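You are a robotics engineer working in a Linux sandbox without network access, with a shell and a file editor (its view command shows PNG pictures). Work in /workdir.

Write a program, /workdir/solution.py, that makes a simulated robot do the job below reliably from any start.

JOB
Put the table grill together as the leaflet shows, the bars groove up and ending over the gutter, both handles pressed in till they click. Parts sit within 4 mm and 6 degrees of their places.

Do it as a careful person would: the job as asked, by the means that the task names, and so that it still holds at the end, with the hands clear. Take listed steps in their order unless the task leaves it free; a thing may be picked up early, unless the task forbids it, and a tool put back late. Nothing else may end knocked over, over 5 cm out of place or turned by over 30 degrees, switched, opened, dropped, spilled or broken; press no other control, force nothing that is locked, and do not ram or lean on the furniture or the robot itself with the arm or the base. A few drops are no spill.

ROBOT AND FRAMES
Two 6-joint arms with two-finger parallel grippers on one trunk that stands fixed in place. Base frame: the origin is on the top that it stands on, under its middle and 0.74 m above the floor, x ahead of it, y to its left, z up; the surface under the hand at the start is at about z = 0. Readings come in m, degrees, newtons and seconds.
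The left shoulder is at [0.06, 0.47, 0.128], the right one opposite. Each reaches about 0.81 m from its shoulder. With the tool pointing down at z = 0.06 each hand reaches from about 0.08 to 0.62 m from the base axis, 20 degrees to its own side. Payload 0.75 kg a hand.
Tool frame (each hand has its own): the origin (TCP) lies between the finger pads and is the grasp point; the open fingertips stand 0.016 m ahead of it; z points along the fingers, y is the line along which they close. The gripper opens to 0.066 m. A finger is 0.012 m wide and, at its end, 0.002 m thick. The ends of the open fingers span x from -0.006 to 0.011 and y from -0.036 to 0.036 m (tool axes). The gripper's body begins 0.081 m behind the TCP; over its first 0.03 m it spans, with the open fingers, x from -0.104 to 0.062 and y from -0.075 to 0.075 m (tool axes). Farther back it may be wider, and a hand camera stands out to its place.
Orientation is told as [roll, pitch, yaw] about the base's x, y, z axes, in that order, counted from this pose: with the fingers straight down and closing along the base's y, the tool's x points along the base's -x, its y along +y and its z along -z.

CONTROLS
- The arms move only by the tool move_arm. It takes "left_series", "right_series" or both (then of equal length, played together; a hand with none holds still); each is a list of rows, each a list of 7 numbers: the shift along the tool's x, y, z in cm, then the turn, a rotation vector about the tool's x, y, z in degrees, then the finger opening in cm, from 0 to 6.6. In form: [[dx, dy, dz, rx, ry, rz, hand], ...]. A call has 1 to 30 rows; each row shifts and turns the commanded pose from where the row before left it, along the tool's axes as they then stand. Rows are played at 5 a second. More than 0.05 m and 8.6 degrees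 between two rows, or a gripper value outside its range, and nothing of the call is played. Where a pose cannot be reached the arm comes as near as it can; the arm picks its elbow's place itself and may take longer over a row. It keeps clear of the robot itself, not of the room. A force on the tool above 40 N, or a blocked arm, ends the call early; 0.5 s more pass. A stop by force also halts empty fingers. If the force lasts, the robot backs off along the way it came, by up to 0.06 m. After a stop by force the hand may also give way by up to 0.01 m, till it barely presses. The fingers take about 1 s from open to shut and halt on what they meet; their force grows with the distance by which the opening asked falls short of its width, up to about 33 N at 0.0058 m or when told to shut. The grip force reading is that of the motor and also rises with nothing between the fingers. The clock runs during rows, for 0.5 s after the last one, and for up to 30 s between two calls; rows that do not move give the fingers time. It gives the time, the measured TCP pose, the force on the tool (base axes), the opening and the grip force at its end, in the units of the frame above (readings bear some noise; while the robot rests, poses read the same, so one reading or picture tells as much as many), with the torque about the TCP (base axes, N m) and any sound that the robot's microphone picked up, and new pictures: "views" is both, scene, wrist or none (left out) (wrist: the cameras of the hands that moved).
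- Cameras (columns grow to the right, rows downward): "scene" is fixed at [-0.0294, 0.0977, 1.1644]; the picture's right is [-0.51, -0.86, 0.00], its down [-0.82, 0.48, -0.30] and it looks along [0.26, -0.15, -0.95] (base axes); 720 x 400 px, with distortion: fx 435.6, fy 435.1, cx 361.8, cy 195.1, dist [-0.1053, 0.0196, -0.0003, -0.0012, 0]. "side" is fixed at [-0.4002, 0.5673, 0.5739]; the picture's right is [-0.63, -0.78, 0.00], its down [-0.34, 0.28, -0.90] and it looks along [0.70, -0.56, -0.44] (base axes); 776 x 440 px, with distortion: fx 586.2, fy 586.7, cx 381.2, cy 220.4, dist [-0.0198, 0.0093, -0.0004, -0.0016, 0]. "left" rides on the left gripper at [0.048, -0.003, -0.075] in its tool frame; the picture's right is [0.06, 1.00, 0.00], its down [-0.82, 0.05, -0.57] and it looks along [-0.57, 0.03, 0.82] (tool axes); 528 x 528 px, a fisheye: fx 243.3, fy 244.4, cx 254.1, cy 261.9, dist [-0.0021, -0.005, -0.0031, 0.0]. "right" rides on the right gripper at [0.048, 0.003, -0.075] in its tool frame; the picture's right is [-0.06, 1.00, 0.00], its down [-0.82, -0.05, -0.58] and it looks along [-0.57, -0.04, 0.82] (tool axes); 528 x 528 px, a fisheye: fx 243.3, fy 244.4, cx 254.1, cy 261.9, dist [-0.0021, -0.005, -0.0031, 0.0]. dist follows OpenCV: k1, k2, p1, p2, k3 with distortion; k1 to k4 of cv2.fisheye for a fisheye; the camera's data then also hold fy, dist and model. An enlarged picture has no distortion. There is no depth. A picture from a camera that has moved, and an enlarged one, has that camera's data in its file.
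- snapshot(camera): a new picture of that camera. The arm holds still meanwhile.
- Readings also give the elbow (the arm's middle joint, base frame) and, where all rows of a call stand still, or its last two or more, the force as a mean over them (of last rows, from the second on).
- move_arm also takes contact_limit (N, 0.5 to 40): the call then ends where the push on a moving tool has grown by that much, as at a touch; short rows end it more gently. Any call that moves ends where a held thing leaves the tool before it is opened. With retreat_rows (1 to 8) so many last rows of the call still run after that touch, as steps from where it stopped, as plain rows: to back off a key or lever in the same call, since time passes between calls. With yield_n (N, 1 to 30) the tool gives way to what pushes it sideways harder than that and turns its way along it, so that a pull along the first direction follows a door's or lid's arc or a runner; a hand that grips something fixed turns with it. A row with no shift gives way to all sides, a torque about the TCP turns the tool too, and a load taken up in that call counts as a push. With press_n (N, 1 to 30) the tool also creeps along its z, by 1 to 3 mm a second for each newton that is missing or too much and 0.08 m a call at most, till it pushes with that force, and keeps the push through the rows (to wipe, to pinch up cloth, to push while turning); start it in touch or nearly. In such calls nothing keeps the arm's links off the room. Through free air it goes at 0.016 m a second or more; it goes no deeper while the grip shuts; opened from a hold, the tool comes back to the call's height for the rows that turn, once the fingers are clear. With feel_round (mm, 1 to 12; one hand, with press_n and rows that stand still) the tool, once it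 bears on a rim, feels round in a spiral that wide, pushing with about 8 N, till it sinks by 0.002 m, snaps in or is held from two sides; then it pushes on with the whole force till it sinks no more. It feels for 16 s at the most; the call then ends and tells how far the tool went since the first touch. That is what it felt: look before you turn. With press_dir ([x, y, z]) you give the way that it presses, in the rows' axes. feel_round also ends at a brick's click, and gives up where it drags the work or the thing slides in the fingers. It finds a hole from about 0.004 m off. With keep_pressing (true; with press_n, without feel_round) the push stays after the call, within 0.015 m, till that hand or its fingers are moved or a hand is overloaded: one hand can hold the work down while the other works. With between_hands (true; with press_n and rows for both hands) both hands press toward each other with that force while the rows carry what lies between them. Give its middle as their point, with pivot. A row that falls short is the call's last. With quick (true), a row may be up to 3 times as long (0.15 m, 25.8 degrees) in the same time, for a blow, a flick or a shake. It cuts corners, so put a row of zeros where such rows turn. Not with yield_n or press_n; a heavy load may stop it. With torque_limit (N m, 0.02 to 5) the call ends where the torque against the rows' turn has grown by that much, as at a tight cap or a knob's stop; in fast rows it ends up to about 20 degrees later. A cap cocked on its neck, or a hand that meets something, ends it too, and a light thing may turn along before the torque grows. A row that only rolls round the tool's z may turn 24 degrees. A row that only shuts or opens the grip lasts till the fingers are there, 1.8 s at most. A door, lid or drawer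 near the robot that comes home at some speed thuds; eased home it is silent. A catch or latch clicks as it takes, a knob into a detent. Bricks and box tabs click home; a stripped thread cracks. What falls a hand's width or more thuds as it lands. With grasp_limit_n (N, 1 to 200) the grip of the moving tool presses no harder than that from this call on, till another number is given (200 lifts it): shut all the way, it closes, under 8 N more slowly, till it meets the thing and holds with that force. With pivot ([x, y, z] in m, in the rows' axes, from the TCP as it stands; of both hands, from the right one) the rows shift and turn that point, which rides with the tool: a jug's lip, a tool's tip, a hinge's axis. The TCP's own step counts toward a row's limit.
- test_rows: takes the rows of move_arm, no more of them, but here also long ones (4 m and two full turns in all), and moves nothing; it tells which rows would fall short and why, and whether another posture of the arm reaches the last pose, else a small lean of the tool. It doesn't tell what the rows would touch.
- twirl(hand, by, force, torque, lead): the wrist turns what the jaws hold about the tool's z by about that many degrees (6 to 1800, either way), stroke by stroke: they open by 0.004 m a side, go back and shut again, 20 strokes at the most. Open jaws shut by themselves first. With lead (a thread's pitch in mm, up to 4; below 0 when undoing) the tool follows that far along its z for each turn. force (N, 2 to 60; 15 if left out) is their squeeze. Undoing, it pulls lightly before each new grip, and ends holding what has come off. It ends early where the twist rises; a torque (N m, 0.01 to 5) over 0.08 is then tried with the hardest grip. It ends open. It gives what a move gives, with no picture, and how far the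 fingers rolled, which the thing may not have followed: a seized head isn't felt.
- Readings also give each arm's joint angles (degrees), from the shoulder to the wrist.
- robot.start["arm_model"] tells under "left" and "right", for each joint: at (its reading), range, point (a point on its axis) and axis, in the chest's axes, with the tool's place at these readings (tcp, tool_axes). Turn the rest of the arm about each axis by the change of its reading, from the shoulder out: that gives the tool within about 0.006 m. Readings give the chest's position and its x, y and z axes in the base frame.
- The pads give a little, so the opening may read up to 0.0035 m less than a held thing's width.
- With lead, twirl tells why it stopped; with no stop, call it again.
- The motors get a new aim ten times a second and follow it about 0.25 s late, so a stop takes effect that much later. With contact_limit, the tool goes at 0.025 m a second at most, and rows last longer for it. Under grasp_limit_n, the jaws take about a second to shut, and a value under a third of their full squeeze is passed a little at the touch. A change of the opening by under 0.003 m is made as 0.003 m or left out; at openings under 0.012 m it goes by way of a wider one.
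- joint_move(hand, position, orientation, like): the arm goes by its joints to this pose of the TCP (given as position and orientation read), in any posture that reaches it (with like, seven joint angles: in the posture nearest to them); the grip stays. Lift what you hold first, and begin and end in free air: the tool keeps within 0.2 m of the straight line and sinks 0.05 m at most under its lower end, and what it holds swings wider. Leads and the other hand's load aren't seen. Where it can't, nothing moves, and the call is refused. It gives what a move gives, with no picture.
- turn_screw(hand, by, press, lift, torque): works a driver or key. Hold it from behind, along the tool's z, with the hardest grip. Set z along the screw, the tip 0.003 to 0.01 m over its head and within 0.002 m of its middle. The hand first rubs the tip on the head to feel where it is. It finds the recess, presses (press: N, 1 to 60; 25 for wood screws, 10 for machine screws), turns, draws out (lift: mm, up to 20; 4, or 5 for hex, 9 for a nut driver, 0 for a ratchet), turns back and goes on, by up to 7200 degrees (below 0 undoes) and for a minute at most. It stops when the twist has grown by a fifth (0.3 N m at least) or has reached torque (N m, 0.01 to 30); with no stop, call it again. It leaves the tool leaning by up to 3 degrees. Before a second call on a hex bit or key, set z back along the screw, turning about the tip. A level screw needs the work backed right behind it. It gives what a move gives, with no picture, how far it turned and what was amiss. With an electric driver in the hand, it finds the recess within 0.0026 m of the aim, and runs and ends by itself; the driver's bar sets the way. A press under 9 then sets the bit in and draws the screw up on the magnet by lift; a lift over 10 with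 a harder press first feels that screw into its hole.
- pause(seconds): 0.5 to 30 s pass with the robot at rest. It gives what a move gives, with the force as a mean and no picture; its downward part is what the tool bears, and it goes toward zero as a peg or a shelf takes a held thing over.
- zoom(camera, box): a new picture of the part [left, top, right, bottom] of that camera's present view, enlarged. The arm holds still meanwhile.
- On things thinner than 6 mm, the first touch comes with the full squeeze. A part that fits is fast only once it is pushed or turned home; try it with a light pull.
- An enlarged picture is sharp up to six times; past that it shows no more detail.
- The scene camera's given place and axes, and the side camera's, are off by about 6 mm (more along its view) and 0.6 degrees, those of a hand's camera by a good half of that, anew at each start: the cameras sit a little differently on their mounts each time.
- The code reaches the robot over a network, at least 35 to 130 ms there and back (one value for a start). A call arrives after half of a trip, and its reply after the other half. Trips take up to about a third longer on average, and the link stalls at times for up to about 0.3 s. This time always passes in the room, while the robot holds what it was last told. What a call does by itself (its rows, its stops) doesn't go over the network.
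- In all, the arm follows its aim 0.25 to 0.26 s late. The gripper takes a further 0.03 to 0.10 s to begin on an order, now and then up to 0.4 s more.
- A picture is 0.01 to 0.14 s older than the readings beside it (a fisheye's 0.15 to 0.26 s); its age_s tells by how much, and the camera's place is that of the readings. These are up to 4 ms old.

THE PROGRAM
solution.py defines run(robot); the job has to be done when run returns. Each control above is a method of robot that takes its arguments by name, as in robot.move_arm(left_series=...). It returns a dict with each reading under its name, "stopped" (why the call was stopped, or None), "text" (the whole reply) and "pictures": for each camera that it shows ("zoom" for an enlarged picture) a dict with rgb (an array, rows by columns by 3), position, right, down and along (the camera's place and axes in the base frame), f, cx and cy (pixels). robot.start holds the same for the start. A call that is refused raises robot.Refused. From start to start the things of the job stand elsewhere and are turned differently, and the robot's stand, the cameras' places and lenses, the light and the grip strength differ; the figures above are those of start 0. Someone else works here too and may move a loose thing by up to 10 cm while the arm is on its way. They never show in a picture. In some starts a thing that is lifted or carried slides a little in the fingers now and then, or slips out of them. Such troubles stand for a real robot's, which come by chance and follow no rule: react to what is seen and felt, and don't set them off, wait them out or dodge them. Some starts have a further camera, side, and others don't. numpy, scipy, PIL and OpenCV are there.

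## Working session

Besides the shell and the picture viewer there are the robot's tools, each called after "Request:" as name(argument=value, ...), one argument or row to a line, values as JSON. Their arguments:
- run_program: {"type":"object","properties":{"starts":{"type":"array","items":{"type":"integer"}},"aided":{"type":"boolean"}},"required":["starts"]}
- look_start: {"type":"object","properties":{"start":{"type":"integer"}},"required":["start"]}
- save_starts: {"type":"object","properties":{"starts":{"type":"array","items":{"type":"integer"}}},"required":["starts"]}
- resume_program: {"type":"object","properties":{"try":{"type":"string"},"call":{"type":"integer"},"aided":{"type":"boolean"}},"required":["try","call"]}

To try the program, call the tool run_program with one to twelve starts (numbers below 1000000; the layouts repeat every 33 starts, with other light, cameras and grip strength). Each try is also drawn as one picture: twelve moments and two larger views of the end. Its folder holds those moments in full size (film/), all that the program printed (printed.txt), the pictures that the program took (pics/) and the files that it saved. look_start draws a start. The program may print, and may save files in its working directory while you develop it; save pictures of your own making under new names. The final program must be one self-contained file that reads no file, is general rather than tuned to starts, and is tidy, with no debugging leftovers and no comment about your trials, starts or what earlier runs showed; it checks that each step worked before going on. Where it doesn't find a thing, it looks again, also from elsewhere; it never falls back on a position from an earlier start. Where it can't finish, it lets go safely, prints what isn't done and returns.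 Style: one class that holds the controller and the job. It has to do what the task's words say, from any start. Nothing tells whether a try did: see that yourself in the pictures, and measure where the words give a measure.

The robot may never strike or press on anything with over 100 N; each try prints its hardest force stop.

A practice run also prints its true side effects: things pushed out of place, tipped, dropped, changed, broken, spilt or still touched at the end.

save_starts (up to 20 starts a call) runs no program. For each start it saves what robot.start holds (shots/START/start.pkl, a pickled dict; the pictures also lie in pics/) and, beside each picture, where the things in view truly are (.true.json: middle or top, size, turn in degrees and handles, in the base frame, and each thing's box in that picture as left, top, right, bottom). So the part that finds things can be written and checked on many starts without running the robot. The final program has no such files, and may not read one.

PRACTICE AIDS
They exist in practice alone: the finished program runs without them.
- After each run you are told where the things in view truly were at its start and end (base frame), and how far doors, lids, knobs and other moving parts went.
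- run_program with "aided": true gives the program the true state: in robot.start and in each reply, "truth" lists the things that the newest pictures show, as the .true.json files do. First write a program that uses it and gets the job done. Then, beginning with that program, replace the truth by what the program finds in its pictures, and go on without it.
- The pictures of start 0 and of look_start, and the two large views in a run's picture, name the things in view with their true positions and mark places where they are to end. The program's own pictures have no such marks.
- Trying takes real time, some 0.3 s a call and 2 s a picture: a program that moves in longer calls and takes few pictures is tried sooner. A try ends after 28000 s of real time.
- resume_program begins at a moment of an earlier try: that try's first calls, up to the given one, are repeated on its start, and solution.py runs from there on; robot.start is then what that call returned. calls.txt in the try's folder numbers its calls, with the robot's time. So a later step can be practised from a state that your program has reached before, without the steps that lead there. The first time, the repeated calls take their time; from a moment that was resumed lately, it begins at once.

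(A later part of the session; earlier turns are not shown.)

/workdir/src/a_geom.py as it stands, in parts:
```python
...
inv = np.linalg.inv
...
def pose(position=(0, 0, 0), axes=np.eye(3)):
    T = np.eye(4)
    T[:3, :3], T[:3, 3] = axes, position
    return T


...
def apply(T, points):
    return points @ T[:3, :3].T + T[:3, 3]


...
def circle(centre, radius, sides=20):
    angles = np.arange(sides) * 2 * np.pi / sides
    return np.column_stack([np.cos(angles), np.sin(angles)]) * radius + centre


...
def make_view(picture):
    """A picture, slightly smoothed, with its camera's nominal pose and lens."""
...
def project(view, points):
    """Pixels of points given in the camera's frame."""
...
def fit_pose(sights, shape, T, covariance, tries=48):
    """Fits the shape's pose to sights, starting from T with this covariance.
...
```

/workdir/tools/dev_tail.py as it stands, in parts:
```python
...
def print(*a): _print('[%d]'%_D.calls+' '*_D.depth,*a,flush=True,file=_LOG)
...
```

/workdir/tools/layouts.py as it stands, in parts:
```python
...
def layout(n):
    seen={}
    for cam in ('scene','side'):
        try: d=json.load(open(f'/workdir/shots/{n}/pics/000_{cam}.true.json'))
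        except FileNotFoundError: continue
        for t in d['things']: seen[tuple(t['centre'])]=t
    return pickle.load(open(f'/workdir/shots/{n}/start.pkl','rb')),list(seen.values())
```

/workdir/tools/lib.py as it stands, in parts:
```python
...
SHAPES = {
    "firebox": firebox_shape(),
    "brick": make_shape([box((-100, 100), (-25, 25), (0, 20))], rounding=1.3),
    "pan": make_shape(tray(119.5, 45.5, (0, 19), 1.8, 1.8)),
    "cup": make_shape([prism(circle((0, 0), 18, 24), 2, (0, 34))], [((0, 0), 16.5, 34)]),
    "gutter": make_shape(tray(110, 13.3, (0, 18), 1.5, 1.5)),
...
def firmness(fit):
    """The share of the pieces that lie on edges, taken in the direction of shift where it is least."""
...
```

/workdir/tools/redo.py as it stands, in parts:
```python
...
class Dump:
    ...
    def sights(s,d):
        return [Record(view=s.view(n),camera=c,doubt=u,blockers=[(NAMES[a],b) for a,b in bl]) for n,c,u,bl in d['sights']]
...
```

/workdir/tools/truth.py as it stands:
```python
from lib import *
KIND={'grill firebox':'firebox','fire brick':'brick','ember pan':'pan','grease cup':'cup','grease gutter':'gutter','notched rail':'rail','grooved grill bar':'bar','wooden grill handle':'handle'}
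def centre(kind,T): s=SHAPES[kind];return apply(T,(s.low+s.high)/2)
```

```bash
cd /workdir && cat tools/dev_tail.py tools/mock.py tools/layouts.py tools/redo.py tools/sumrun.py tools/build.py tools/t_survey.py
```

```text
# ================= dev hooks (never in the final file)
import pickle, time, traceback, sys, os, base64, zlib
np.set_printoptions(precision=1, suppress=True, linewidth=220)
_D = Record(calls=0, t0=time.time(), b=None, n=0, truth=[], sim=0, depth=0, log=[], moves=[])
_KIND={'grill firebox':'firebox','fire brick':'brick','ember pan':'pan','grease cup':'cup','grease gutter':'gutter','notched rail':'rail','grooved grill bar':'bar','wooden grill handle':'handle'}
_NAME={id(v):k for k,v in SHAPES.items()}
_NAME.update({id(FINGER):'FINGER',id(PALM):'PALM',id(LINK):'LINK'});_D.dump=[];_D.pics=[]
_mv=make_view
def make_view(p):
    v=_mv(p);v.number=len(_D.pics);q=dict(p);q['rgb']=cv2.imencode('.jpg',np.asarray(p['rgb'])[...,::-1],[1,95])[1];_D.pics.append(q);return v
_print=print
_LOG=open('dev.txt','w')
def print(*a): _print('[%d]'%_D.calls+' '*_D.depth,*a,flush=True,file=_LOG)
class _Spy:
    def __init__(s,r): s.r=r;s.start=r.start;s.Refused=r.Refused
    def __getattr__(s,name):
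        f=getattr(s.r,name)
        def g(**kw):
            r=f(**kw);_D.calls+=1;_D.sim=r.get('time',_D.sim);_D.last=r if 'left_ft_force' in r else getattr(_D,'last',0)
            if name=='move_arm': _D.moves.append((kw,{k:v for k,v in r.items() if k not in('pictures','truth')},[(h.load and h.load.kind) for h in _D.b.hands]))
            if r.get('truth'): _D.truth=r['truth']
            odd=[l for l in r['text'].split('\n') if not l.startswith(('time','left','right','chest','stops so far')) and name in('move_arm','pause')]
            if odd: print('  TEXT',odd)
            return r
        return g
def _draw(sight,shape,T):
    v=sight.view;im=np.ascontiguousarray((255*np.clip((v.image-16)/255.,0,1)**.65).astype(np.uint8))
    mid,half=seen_pieces(sight,shape,T);M=inv(sight.camera)
    for p,q in zip(project(v,apply(M,mid-.4*half)),project(v,apply(M,mid+.4*half))):
        cv2.line(im,tuple(np.round(p*16).astype(int)),tuple(np.round(q*16).astype(int)),(0,255,0),1,cv2.LINE_AA,4)
    return cv2.resize(im,(528,528)) if im.shape[:2]!=(528,528) else im
_fit=fit_pose
def fit_pose(sights,shape,T,cov,tries=48):
    r=_fit(sights,shape,T,cov,tries);who=sys._getframe(1).f_code.co_name;k=_NAME.get(id(shape))
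    if who in('judge',): return r
    tw=twist_between(T,r.T);s=''
    fr=sys._getframe(1).f_locals;h=fr.get('hand') if who=='anchor' else None
    _D.dump.append(dict(who=who,call=_D.calls,kind=k,T=T,cov=cov,tries=tries,out=r.T,support=r.support,count=r.count,truth=_D.truth,
        hand=h and (h.name,h.q-h.offsets,h.load and h.load.kind,h.lag),
        sights=[(x.view.number,x.camera,x.doubt,[(_NAME[id(a)],b) for a,b in x.blockers]) for x in sights]))
    if k in _KIND.values() and _D.truth:
        c=[np.array(t['centre'])-middle_of(k,r.T) for t in _D.truth if _KIND.get(t['name'])==k]
        if c: s='truth-fit %s'%(min(c,key=norm)*1000)
    line='fit %s/%s n=%d sup %.2f/%s firm %.2f cnt %d d %s %s %s'%(who,k,len(sights),r.support,'/'.join('%.2f'%e for e in r.each),firmness(r),r.count,tw[:3]*1000,tw[3:]/DEG,s)
    if who=='anchor':
        if VERBOSE>3 or (r.count>60 and r.support<.45 and VERBOSE): print(' ',line)
        return r
    if who=='inspect' and VERBOSE<4: return r
    _D.log.append((line,sights,shape,r.T,r.support,r.count))
    return r
def _flush():
    if not _D.log: return
    n=max(len(l[1]) for l in _D.log);last=[l for l in _D.log if len(l[1])==n]
    line,sights,shape,T,_,_=max(last,key=lambda l:(l[4]-.35)*l[5]**.5)
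    if VERBOSE>3:
        for l in last: print(' ',l[0])
    else: print(' ',line,' others',[round(float(l[4]),2) for l in last] if len(last)>1 else '')
    cv2.imwrite('o%04d_%s.jpg'%(_D.calls,line.split()[1].replace('/','_')),np.hstack([_draw(s,shape,T) for s in sights[-3:]])[...,::-1]);_D.log=[]
def _wrap(name,show=None):
    f=getattr(GrillBuilder,name,None)
    if not f: return
    def g(self,*a,**kw):
        _flush()
        tag=' '.join(getattr(x,'name',None) or getattr(x,'kind','') for x in a if isinstance(x,Record))
        if show is None: print(name,tag);_D.depth+=1
        try: r=f(self,*a,**kw)
        except Trouble as e:
            _flush()
            if not hasattr(e,'told'): e.told=1;print('TROUBLE',e,_miss2(self,*a) if name=='settle' else '',[x.name for x in traceback.extract_tb(sys.exc_info()[2]) if x.name!='g'])
            raise
        finally:
            if show is None: _D.depth-=1
        _flush()
        if show: s=show(self,r,*a);s and print(name,tag,s)
        return r
    setattr(GrillBuilder,name,g)
def _state(b):
    d={k:v for k,v in vars(b).items() if k!='robot' and not callable(v)}
    d['furniture']=None
    for h in d['hands']: h.lens.image=None
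    return pickle.dumps(d)
def _miss(s,r,h,T,*a):
    t=twist_between(T,s.tool(h));return VERBOSE>3 and '%s %s lag %s F %s'%(t[:3]*1000,t[3:]/DEG,h.lag/DEG,np.array(_D.last[h.name+'_ft_force']))
def _miss2(s,h,T,*a):
    t=twist_between(T,s.tool(h));return '%s %s lag %s F %s q %s'%(t[:3]*1000,t[3:]/DEG,h.lag/DEG,h.force,h.q/DEG)
def _plan(s,p,thing,*a):
    G=grasps_of(thing.kind).T[p.grasp];return '%s cost %.1f at %s z %s'%(p.hand.name,p.cost,G[:3,3]*1000,np.round(G[:3,2],1))
def _saved(s,r,*a):
    open('state_%04d.pkl'%_D.calls,'wb').write(_state(s));return 'saved t=%.0f real %.0f'%(_D.sim,time.time()-_D.t0)
def _within(s,r,step,thing):
    t=min((twist_between(step.seat@S,inv(s.firebox.T)@thing.T) for S in symmetries(step.kind)),key=lambda t:norm(t[3:]));return 'off seat %s %s'%(t[:3]*1000,t[3:]/DEG)
for _n in('pick','hand_over','install','put_down','take_stock','press_home','recover'): _wrap(_n)
for _n in('inspect','weigh_up','reach_for','stands_in_holes'): _wrap(_n,lambda *a:'')
_wrap('settle',_miss);_wrap('plan_pick',_plan);_wrap('verify',_within)
_wrap('sink',lambda s,r,h,T:'%.1f'%(r*1000));_wrap('close_on',lambda s,r,h,*a:'gap %.1f'%(h.gap*1000))
_wrap('calibrate',lambda s,r:'%s'%[(h.offsets/DEG) for h in s.hands]+_saved(s,r))
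_wrap('build_in',_saved)
_play=GrillBuilder.play
def _play2(s,h,path,**kw):
    fr=sys._getframe(1)
    while fr and fr.f_code.co_name not in('lower','press_home'): fr=fr.f_back
    q0,l0=h.q.copy(),h.lag.copy()
    try: return _play(s,h,path,**kw)
    finally:
        if fr and 'T' in fr.f_locals:
            T=fr.f_locals['T'];A=s.firebox.T[:3,:3].T;t=twist_between(T,s.tool(h))
            want=twist_between(T,s.tool(h,path[-1])) if len(path) else t*0
            m='%s want %s at %s %s F %s'%(''.join(k[0] for k in kw),A@want[:3]*1000,A@t[:3]*1000,A@t[3:]/DEG,A@_D.last[h.name+'_ft_force'])
            if VERBOSE>3 and len(path): m+=' ask %s got %s lag %s'%((path[-1]-q0)/DEG,(h.q-q0)/DEG,h.lag/DEG)
            if VERBOSE>2 or kw.get('press_n') or (VERBOSE>1 and sys._getframe(3).f_code.co_name=='sink'): print(' ',m)
GrillBuilder.play=_play2
def run(robot):
    spy=_Spy(robot)
    if RESUME:
        _D.calls=RESUME[0];b=GrillBuilder.__new__(GrillBuilder);vars(b).update(pickle.loads(zlib.decompress(base64.b64decode(RESUME[1]))));b.robot=spy;b.clicked=False
        b.furniture=[(POST,np.eye(4))]+[(FOOT,pose(h.arm.shoulder*[1,1,0])) for h in b.hands]
    else: b=GrillBuilder(spy)
    _D.b=b
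    try: SCRIPT(b)
    except Exception: _flush();print(traceback.format_exc());_print('CRASH',traceback.format_exc()[-200:])
    pickle.dump((_D.dump,_D.pics,{k:v for k,v in robot.start.items() if k!='pictures'}),open('dump.pkl','wb'))
    pickle.dump(_D.moves,open('moves.pkl','wb'))
    print('END sim %.0f real %.0f'%(_D.sim,time.time()-_D.t0))
"""Kinematic mock: real planner, perfect perception."""
import sys,time,traceback;sys.path.insert(0,'/workdir/tools')
import lib
from layouts import *
np.set_printoptions(precision=3,suppress=True,linewidth=200)
def fake_fit(sights,shape,T,cov,tries=0):
    return Record(T=T,information=np.eye(6)*1e7,support=.8,each=np.full(len(sights),.8),count=100)
real_fit=lib.fit_pose
class Mock(GrillBuilder):
    def take_stock(s): s.things=s.given
    def play(s,hand,path,still=0,pressing=False,**kw):
        s.calls+=1;s.rows+=len(path)+still
        assert len(path)+still<=30,len(path)
        if len(path):
            T=forward(hand.arm,np.vstack([hand.q,path]))[0]
            for A,B in zip(T,T[1:]):
                t=twist_between(A,B);assert norm(t[:3])<.045 and norm(t[3:])<7.9*DEG,t
            hand.q=np.array(path[-1])
        hand.gap=hand.opening or s.w
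        if hand.load: hand.load.T=s.tool(hand)@hand.hold
        return dict(text='click')
    def close_on(s,hand,thing,width): s.w=width;hand_w=super().close_on(hand,thing,width)
    def look(s,hand,subject,closely=True):
        s.pics+=1;x=s.sight(hand,hand.lens,hand.q,subject);x.anchored,x.wide,x.hand=True,hand.lens,hand;return x
    def hand_over(s,g,r): s.ev.append('%s>%.0f'%(g.name[0],r.cost));return super().hand_over(g,r)
    def put_down(s,h,step=None): s.ev.append('down');return super().put_down(h,step)
def one(n):
    start,tr=layout(n);t0=time.time()
    b=Mock(Record(start=start));b.calls=b.rows=b.pics=0
    import os
    f=[f for f in ('/workdir/runs/005_start%d/log.pkl'%n,'/workdir/runs/006_start%d/log.pkl'%n) if os.path.exists(f)]
    th=things_of(tr)
    for t in th:
        if t.kind=='handle': t.T=shifted(t.T,-UP*min(apply(t.T,SHAPES['handle'].corners)[:,2].min(),0))
    th.append(Record(kind='leaflet',T=pose([.65,0,0])))
    for t in th: t.eye,t.failures=None,0
    b.given=th;lib.fit_pose=fake_fit;out=[]
    b.take_stock();b.calibrate()
    for st in b.ordered() if hasattr(b,'ordered') else STEPS:
        b.ev=[];t1=time.time()
        try: b.build_in(st)
        except Trouble as e:
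            b.ev.append('FAIL %s @%s'%(e,[f.name for f in traceback.extract_tb(sys.exc_info()[2])][2:]))
            for h in b.hands:
                if h.load: b.things=[t for t in b.things if t is not h.load];h.load=None
                h.q=b.joints_for(h,pose([.33,.5*h.side,.3],DOWN_AXES))[0]
        if b.ev or time.time()-t1>15: out.append('%s %s %.0fs'%(st.name,' '.join(b.ev),time.time()-t1))
    return '%d: %.0fs calls %d rows %d pics %d | '%(n,time.time()-t0,b.calls,b.rows,b.pics)+'; '.join(out)
if __name__=='__main__':
    from multiprocessing import Pool
    with Pool(2) as p:
        for o in p.imap(one,[int(a) for a in sys.argv[1:]]): print(o,flush=True)
import sys,json,pickle;sys.path.insert(0,'/workdir/tools')
from truth import *
def things_of(truth):
    out=[]
    for t in truth:
        if t['name'] not in KIND: continue
        k=KIND[t['name']];sh=SHAPES[k];yaw=t['yaw']+(90 if k=='bar' else 0)
        if k=='handle' and t['size'][0]<t['size'][1]: yaw+=90
        R=spin(z=yaw)@spin(x=t['tilt'])
        T=shifted(R,np.array(t['centre'])-centre(k,R))
        T=shifted(T,UP*(t['foot_top_z'][0]-apply(T,sh.corners)[:,2].min()))
        out.append(Record(kind=k,T=T))
    return out
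def layout(n):
    seen={}
    for cam in ('scene','side'):
        try: d=json.load(open(f'/workdir/shots/{n}/pics/000_{cam}.true.json'))
        except FileNotFoundError: continue
        for t in d['things']: seen[tuple(t['centre'])]=t
    return pickle.load(open(f'/workdir/shots/{n}/start.pkl','rb')),list(seen.values())
"""Offline access to a run's dump: load(run) -> list of fit records with .sights rebuilt."""
import sys,pickle;sys.path.insert(0,'/workdir/tools')
from lib import *
import lib
np.set_printoptions(precision=1,suppress=True,linewidth=200)
NAMES=dict(SHAPES,FINGER=FINGER,PALM=PALM,LINK=LINK)
class Dump:
    def __init__(s,run):
        import glob
        s.fits,s.pics,s.start=pickle.load(open(glob.glob(f'/workdir/runs/{run}*/dump.pkl')[0],'rb'));s.cache={}
    def view(s,n):
        if n not in s.cache:
            p=dict(s.pics[n]);p['rgb']=cv2.imdecode(p['rgb'],1)[...,::-1];s.cache[n]=make_view(p)
        return s.cache[n]
    def sights(s,d):
        return [Record(view=s.view(n),camera=c,doubt=u,blockers=[(NAMES[a],b) for a,b in bl]) for n,c,u,bl in d['sights']]
def draw(sight,shape,T,im=None,col=(0,255,0)):
    v=sight.view
    if im is None: im=np.ascontiguousarray((255*np.clip((v.image-16)/255.,0,1)**.65).astype(np.uint8))
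    mid,half=seen_pieces(sight,shape,T);M=inv(sight.camera)
    for p,q in zip(project(v,apply(M,mid-.4*half)),project(v,apply(M,mid+.4*half))):
        cv2.line(im,tuple(np.round(p*16).astype(int)),tuple(np.round(q*16).astype(int)),col,1,cv2.LINE_AA,4)
    return im
def builder(path):
    b=GrillBuilder.__new__(GrillBuilder);vars(b).update(pickle.load(open(path,'rb')))
    b.furniture=[(POST,np.eye(4))]+[(FOOT,pose(h.arm.shoulder*[1,1,0])) for h in b.hands];return b
def moves(run):
    M=pickle.load(open(f'/workdir/runs/{run}/moves.pkl','rb'))
    calls=[int(l.split()[0]) for l in open(f'/workdir/runs/{run}/calls.txt') if 'move_arm' in l]
    return dict(zip(calls[-len(M):],M))
"""Compact digest of dev logs: python3 tools/sumrun.py 029 [full]"""
import sys,glob,re
for f in sorted(sum((glob.glob('/workdir/runs/%s*/dev.txt'%a) for a in sys.argv[1:] if a[0].isdigit()),[])):
    print('==',f.split('/')[-2]);cur=[];
    for l in open(f):
        m=re.match(r'\[(\d+)\]\s*(.*)',l)
        if not m: cur.append(l.strip()[:110]) if ('Error' in l or 'Refused' in l) else 0;continue
        n,s=m.groups()
        if s.startswith('plan_pick'): cur.append(s.split(' cost')[0].split()[-1][0].upper()+'%.0f'%float(s.split('cost ')[1].split()[0]))
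        elif s.startswith('hand_over'): cur.append('HO')
        elif s.startswith('put_down'): cur.append('PD')
        elif s.startswith('take_stock'): cur.append('STOCK')
        elif s.startswith('press_home'): cur.append('PRESS')
        elif s.startswith('sink'): cur.append('s%.0f'%float(s.split()[-1]))
        elif s.startswith('TROUBLE'): cur.append('\n     !![%s] %s'%(n,re.sub(r"['\[\],]|_play2|play|follow",'',s[8:])[:130]))
        elif s.startswith('TEXT'): cur.append('<%s>'%re.sub(r"; the commanded pose.*?one|['\[\]]|stopped in row \d+|\(the readings.*?\)",'',s[5:])[:70])
        elif s.startswith('verify'): cur.append(re.sub(r'\s+',' ',s.split('off seat')[1]))
        elif s.startswith(('build_in','calibrate','END')):
            print(' %s[%s] %s %s'%(s.split(' saved')[0].replace('build_in ','') if s[0]=='b' else s[:9],n,' '.join(cur),re.findall(r't=\d+|sim.*',s)[-1]));cur=[]
    if cur: print('  ..',' '.join(cur))
"""build.py [final | dev [v=N] [resume=runs/X/state_N.pkl] [script=file]]"""
import glob,sys,re,base64,zlib,pickle
files=sorted(glob.glob('/workdir/src/[a-z]_*.py'))
t='\n\n'.join(open(f).read().rstrip('\n')+'\n' for f in files)
open('/workdir/tools/lib.py','w').write(t)
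opt=dict(a.split('=') for a in sys.argv[1:] if '=' in a)
if 'final' in sys.argv: open('/workdir/solution.py','w').write(t)
if 'dev' in sys.argv:
    res=None
    if 'resume' in opt:
        d=pickle.load(open(opt['resume'],'rb'))
        for h in d['hands']: h.lens.image=None
        res=(int(re.findall(r'\d+',opt['resume'])[-1]),base64.b64encode(zlib.compress(pickle.dumps(d))).decode())
    script=open(opt['script']).read() if 'script' in opt else 'def SCRIPT(b): b.build()\n'
    open('/workdir/solution.py','w').write(t+'\nVERBOSE=%s\nRESUME=%r\n'%(opt.get('v',1),res)+script+open('/workdir/tools/dev_tail.py').read())
import sys,pickle,glob,time;sys.path.insert(0,'/workdir/tools')
from truth import *
from mont import mont
from models0 import draw
np.set_printoptions(precision=2,suppress=True,linewidth=200)
def one(f,extra=0):
    d=pickle.load(open(f,'rb'));views=[make_view(p) for p in [d['base']]+d['tiles']]
    low,high=np.array([.05,-.68]),np.array([.78,.72]);t0=time.time()
    th=survey(views,{k:n+extra for k,n in STOCK.items()},[],low,high)
    out=['%s %.1fs'%(f,time.time()-t0)]
    tr=[(KIND[t['name']],np.array(t['centre']),t['tilt']) for t in d['truth']]
    off=np.median([min((c-centre(t.kind,t.T) for k,c,_ in tr if k==t.kind),key=norm) for t in th if t.kind not in FIXTURES],0);used=set()
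    for t in th:
        s=''
        if t.kind not in FIXTURES:
            j=min((j for j in range(len(tr)) if tr[j][0]==t.kind),key=lambda j:norm(tr[j][1]-centre(t.kind,t.T)-off));e=norm((tr[j][1]-centre(t.kind,t.T)-off)[:2])*1000
            tilt=np.arccos(t.T[2,2])/DEG
            s='err %.0f tilt %.0f/%d'%(e,tilt,tr[j][2])+(' BAD' if e>14 or j in used  else '');used.add(j) if e<14 else 0
        if 'BAD' in s or t.kind in('leaflet','bar rack') or t.score<.5 or '-v' in sys.argv: out.append('  %s %s %.2f %s %s'%(t.kind,t.T[:3,3],t.score,'',s))
    out+=['  MISSED %s %s'%(tr[j][:2]) for j in range(len(tr)) if j not in used]+['  no '+k for k in FIXTURES if k not in [t.kind for t in th]]
    im,_=top_view(views,low,high,0);im=np.ascontiguousarray((255*np.clip((np.exp(im)-16)/255,0,1)**.7).astype(np.uint8));e=views[0].T[:3,3]
    for t in th:
        sh=SHAPES[t.kind];i=visible_edges(views[0],views[0].T,sh,t.T)
        a,b=[((e+(P-e)*e[2]/(e[2]-P[:,2:]))[:,1::-1]-low[::-1])/(CELL/2) for P in(apply(t.T,sh.mid[i]+k*sh.half[i]) for k in(-.5,.5))]
        for p,q in zip(a,b): cv2.line(im,tuple(np.rint(p*16).astype(int)),tuple(np.rint(q*16).astype(int)),(0,255,0),1,cv2.LINE_AA,4)
    cv2.imwrite('/tmp/sv_%s.png'%f.split('/')[-2],im[::-1,::-1,::-1])
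    return '\n'.join(out)
if __name__=='__main__':
    from multiprocessing import Pool
    cv2.setNumThreads(0)
    fs=[a for a in sys.argv[1:] if a[0]!='-'] or sorted(glob.glob('runs/00[56]_start*/log.pkl'))
    with Pool(2) as p:
        for o in p.imap(one,fs): print(o,flush=True)
```

```bash
cd /workdir
cat > /tmp/post.py <<'E'
import sys;sys.path.insert(0,'/workdir/tools')
from layouts import *
start,tr=layout(0)
v=make_view(start['pictures']['side'])
im=np.ascontiguousarray(np.asarray(start['pictures']['side']['rgb'])[...,::-1])
im=cv2.resize(im,None,fx=1.5,fy=1.5)
for z in (0,.05,.1,.15,.2,.3,.4,.5):
    for r in (.055,):
        P=np.insert(circle((0,0),r,24),2,z,axis=1)
        p=project(v,apply(inv(v.T),P))*1.5
        cv2.polylines(im,[np.rint(p).astype(np.int32)],True,(0,255,0),1)
cv2.imwrite('/tmp/post_a.png',im[:, 400:])
print(start.keys())
E
python3 /tmp/post.py
```

```text
dict_keys(['stopped', 'text', 'time', 'left_position', 'left_orientation', 'left_ft_force', 'left_moment', 'left_finger_gap', 'left_grip_force', 'left_joint angles', 'left_elbow', 'right_position', 'right_orientation', 'right_ft_force', 'right_moment', 'right_finger_gap', 'right_grip_force', 'right_joint angles', 'right_elbow', 'chest position', 'chest axes', 'pictures', 'arm_model'])
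```

View /tmp/post_a.png

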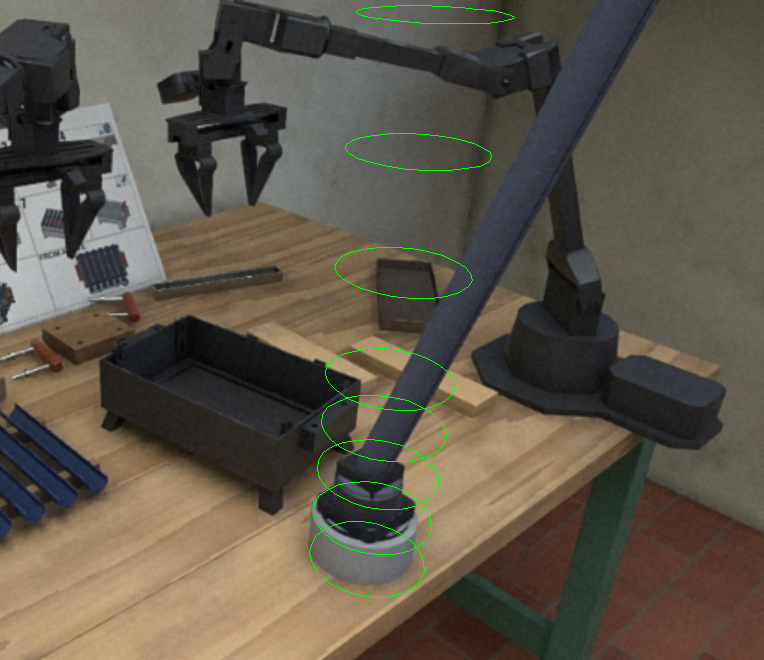

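```bash
cd /workdir && cat > /tmp/post.py <<'E'
import sys;sys.path.insert(0,'/workdir/tools')
from layouts import *
np.set_printoptions(precision=2,suppress=True)
ims=[]
for n in range(20):
    start,tr=layout(n)
    P=start['pictures']
    print(n,np.array(P['scene']['position']),'side' in P and np.array(P['side']['position']),np.array(start['arm_model']['left']['point'][1]),np.array(start['arm_model']['right']['point'][1]))
    if 'side' in P and len(ims)<6 and n:
        v=make_view(P['side'])
        im=np.ascontiguousarray(np.asarray(P['side']['rgb'])[...,::-1])
        for z in (0,.1,.2,.3,.4,.5):
            Q=np.insert(circle((0,0),.055,24),2,z,axis=1)
            p=project(v,apply(inv(v.T),Q))
            cv2.polylines(im,[np.rint(p).astype(np.int32)],True,(0,255,0),1)
        im=cv2.resize(im,(480,280));cv2.putText(im,str(n),(5,20),0,.7,(0,0,255),2);ims.append(im)
cv2.imwrite('/tmp/post_b.png',np.vstack([np.hstack(ims[:3]),np.hstack(ims[3:6])]))
E
python3 /tmp/post.py
```

```text
0 [-0.03  0.1   1.16] [-0.4   0.57  0.57] [0.06 0.47 0.  ] [ 0.06 -0.47  0.  ]
1 [-0.01 -0.12  1.52] [-0.3   1.51  0.79] [0.06 0.47 0.  ] [ 0.06 -0.47  0.  ]
2 [ 0.08 -0.    1.23] [ 0.62 -0.84  0.48] [0.06 0.47 0.  ] [ 0.06 -0.47  0.  ]
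3 [ 0.02 -0.18  1.18] [-0.3   1.2   0.66] [0.06 0.47 0.  ] [ 0.06 -0.47  0.  ]
4 [-0.   -0.01  1.55] [0.01 0.93 0.39] [0.06 0.47 0.  ] [ 0.06 -0.47  0.  ]
5 [-0.03 -0.48  1.48] [ 0.09 -1.05  0.53] [0.06 0.47 0.  ] [ 0.06 -0.47  0.  ]
6 [-0.14 -0.09  1.46] [-0.02 -0.88  0.44] [0.06 0.47 0.  ] [ 0.06 -0.47  0.  ]
7 [0.13 0.08 1.24] [-0.05  1.03  0.54] [0.06 0.47 0.  ] [ 0.06 -0.47  0.  ]
8 [-0.03  0.02  1.16] [-0.59 -1.39  0.67] [0.06 0.47 0.  ] [ 0.06 -0.47  0.  ]
9 [ 0.1  -0.02  1.18] [0.06 0.98 0.44] [0.06 0.47 0.  ] [ 0.06 -0.47  0.  ]
10 [ 0.11 -0.15  1.18] [-0.03 -0.9   0.43] [0.06 0.47 0.  ] [ 0.06 -0.47  0.  ]
11 [0.04 0.14 1.15] [0.13 0.87 0.58] [0.06 0.47 0.  ] [ 0.06 -0.47  0.  ]
12 [-0.12  0.07  1.17] [0.69 1.28 0.68] [0.06 0.47 0.  ] [ 0.06 -0.47  0.  ]
13 [ 0.07 -0.1   1.16] [-0.07  0.92  0.4 ] [0.06 0.47 0.  ] [ 0.06 -0.47  0.  ]
14 [-0.01  0.04  1.49] [-0.28  1.18  0.42] [0.06 0.47 0.  ] [ 0.06 -0.47  0.  ]
15 [-0.15 -0.17  1.54] [-0.2   1.15  0.63] [0.06 0.47 0.  ] [ 0.06 -0.47  0.  ]
16 [0.09 0.01 1.2 ] [0.01 0.99 0.48] [0.06 0.47 0.  ] [ 0.06 -0.47  0.  ]
17 [ 0.04 -0.02  1.18] [-0.02  0.96  0.53] [0.06 0.47 0.  ] [ 0.06 -0.47  0.  ]
18 [-0.06 -0.24  1.48] [ 0.18 -1.01  0.5 ] [0.06 0.47 0.  ] [ 0.06 -0.47  0.  ]
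19 [ 0.06 -0.17  1.21] [-0.6   1.01  0.68] [0.06 0.47 0.  ] [ 0.06 -0.47  0.  ]
```

View /tmp/post_b.png

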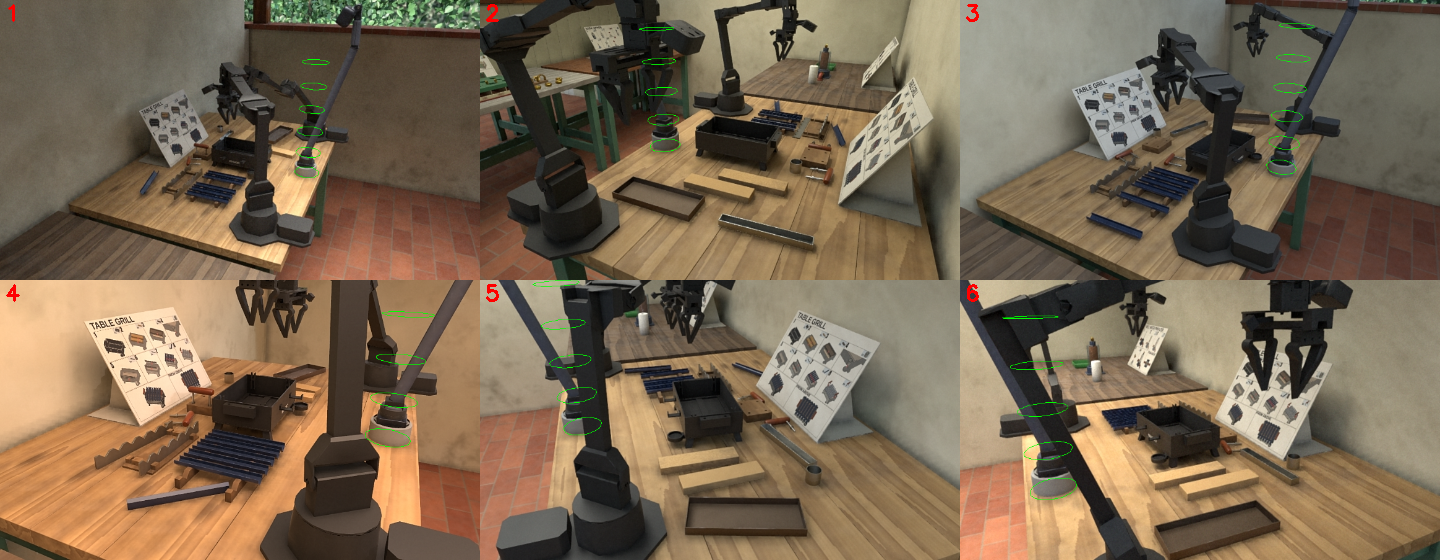

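```bash
cd /workdir && cat > /tmp/anch.py <<'E'
import sys;sys.path.insert(0,'/workdir/tools')
from redo import *
D=Dump('029_start1')
out=[];bad=[]
A=[d for d in D.fits if d['who']=='anchor']
for d in A[::3]:
    s=D.sights(d);f=fit_pose(s,SHAPES['firebox'],d['T'],d['cov'],32)
    r=[d['call'],f.count,f.support,firmness(f)]
    for sh in ([.015,0,0],[0,.015,0]):
        g=fit_pose(s,SHAPES['firebox'],d['T']@pose(sh),d['cov'],32);r+=[g.support,firmness(g)]
    out.append(r)
out=np.array(out);np.set_printoptions(precision=2,suppress=True,linewidth=200)
ok=out[:,1]>60
print(len(out),ok.sum());print(np.percentile(out[ok],[0,5,25,50,75,95,100],axis=0))
print(out[ok&(out[:,2]<.62)])
E
OMP_NUM_THREADS=1 python3 /tmp/anch.py
```

```text
52 35
[[ 19.    67.89   0.43   0.43   0.33   0.23   0.25   0.15]
 [ 29.2   83.79   0.64   0.51   0.36   0.26   0.35   0.21]
 [112.5  113.33   0.72   0.69   0.47   0.31   0.41   0.26]
 [391.   153.53   0.75   0.71   0.51   0.36   0.43   0.31]
 [591.   246.6    0.78   0.73   0.56   0.39   0.45   0.37]
 [685.1  528.48   0.83   0.78   0.65   0.45   0.59   0.48]
 [700.   604.76   0.84   0.8    0.75   0.71   0.75   0.71]]
[[333.   196.71   0.61   0.54   0.57   0.36   0.39   0.38]
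 [582.   116.51   0.43   0.43   0.33   0.31   0.4    0.37]]
```

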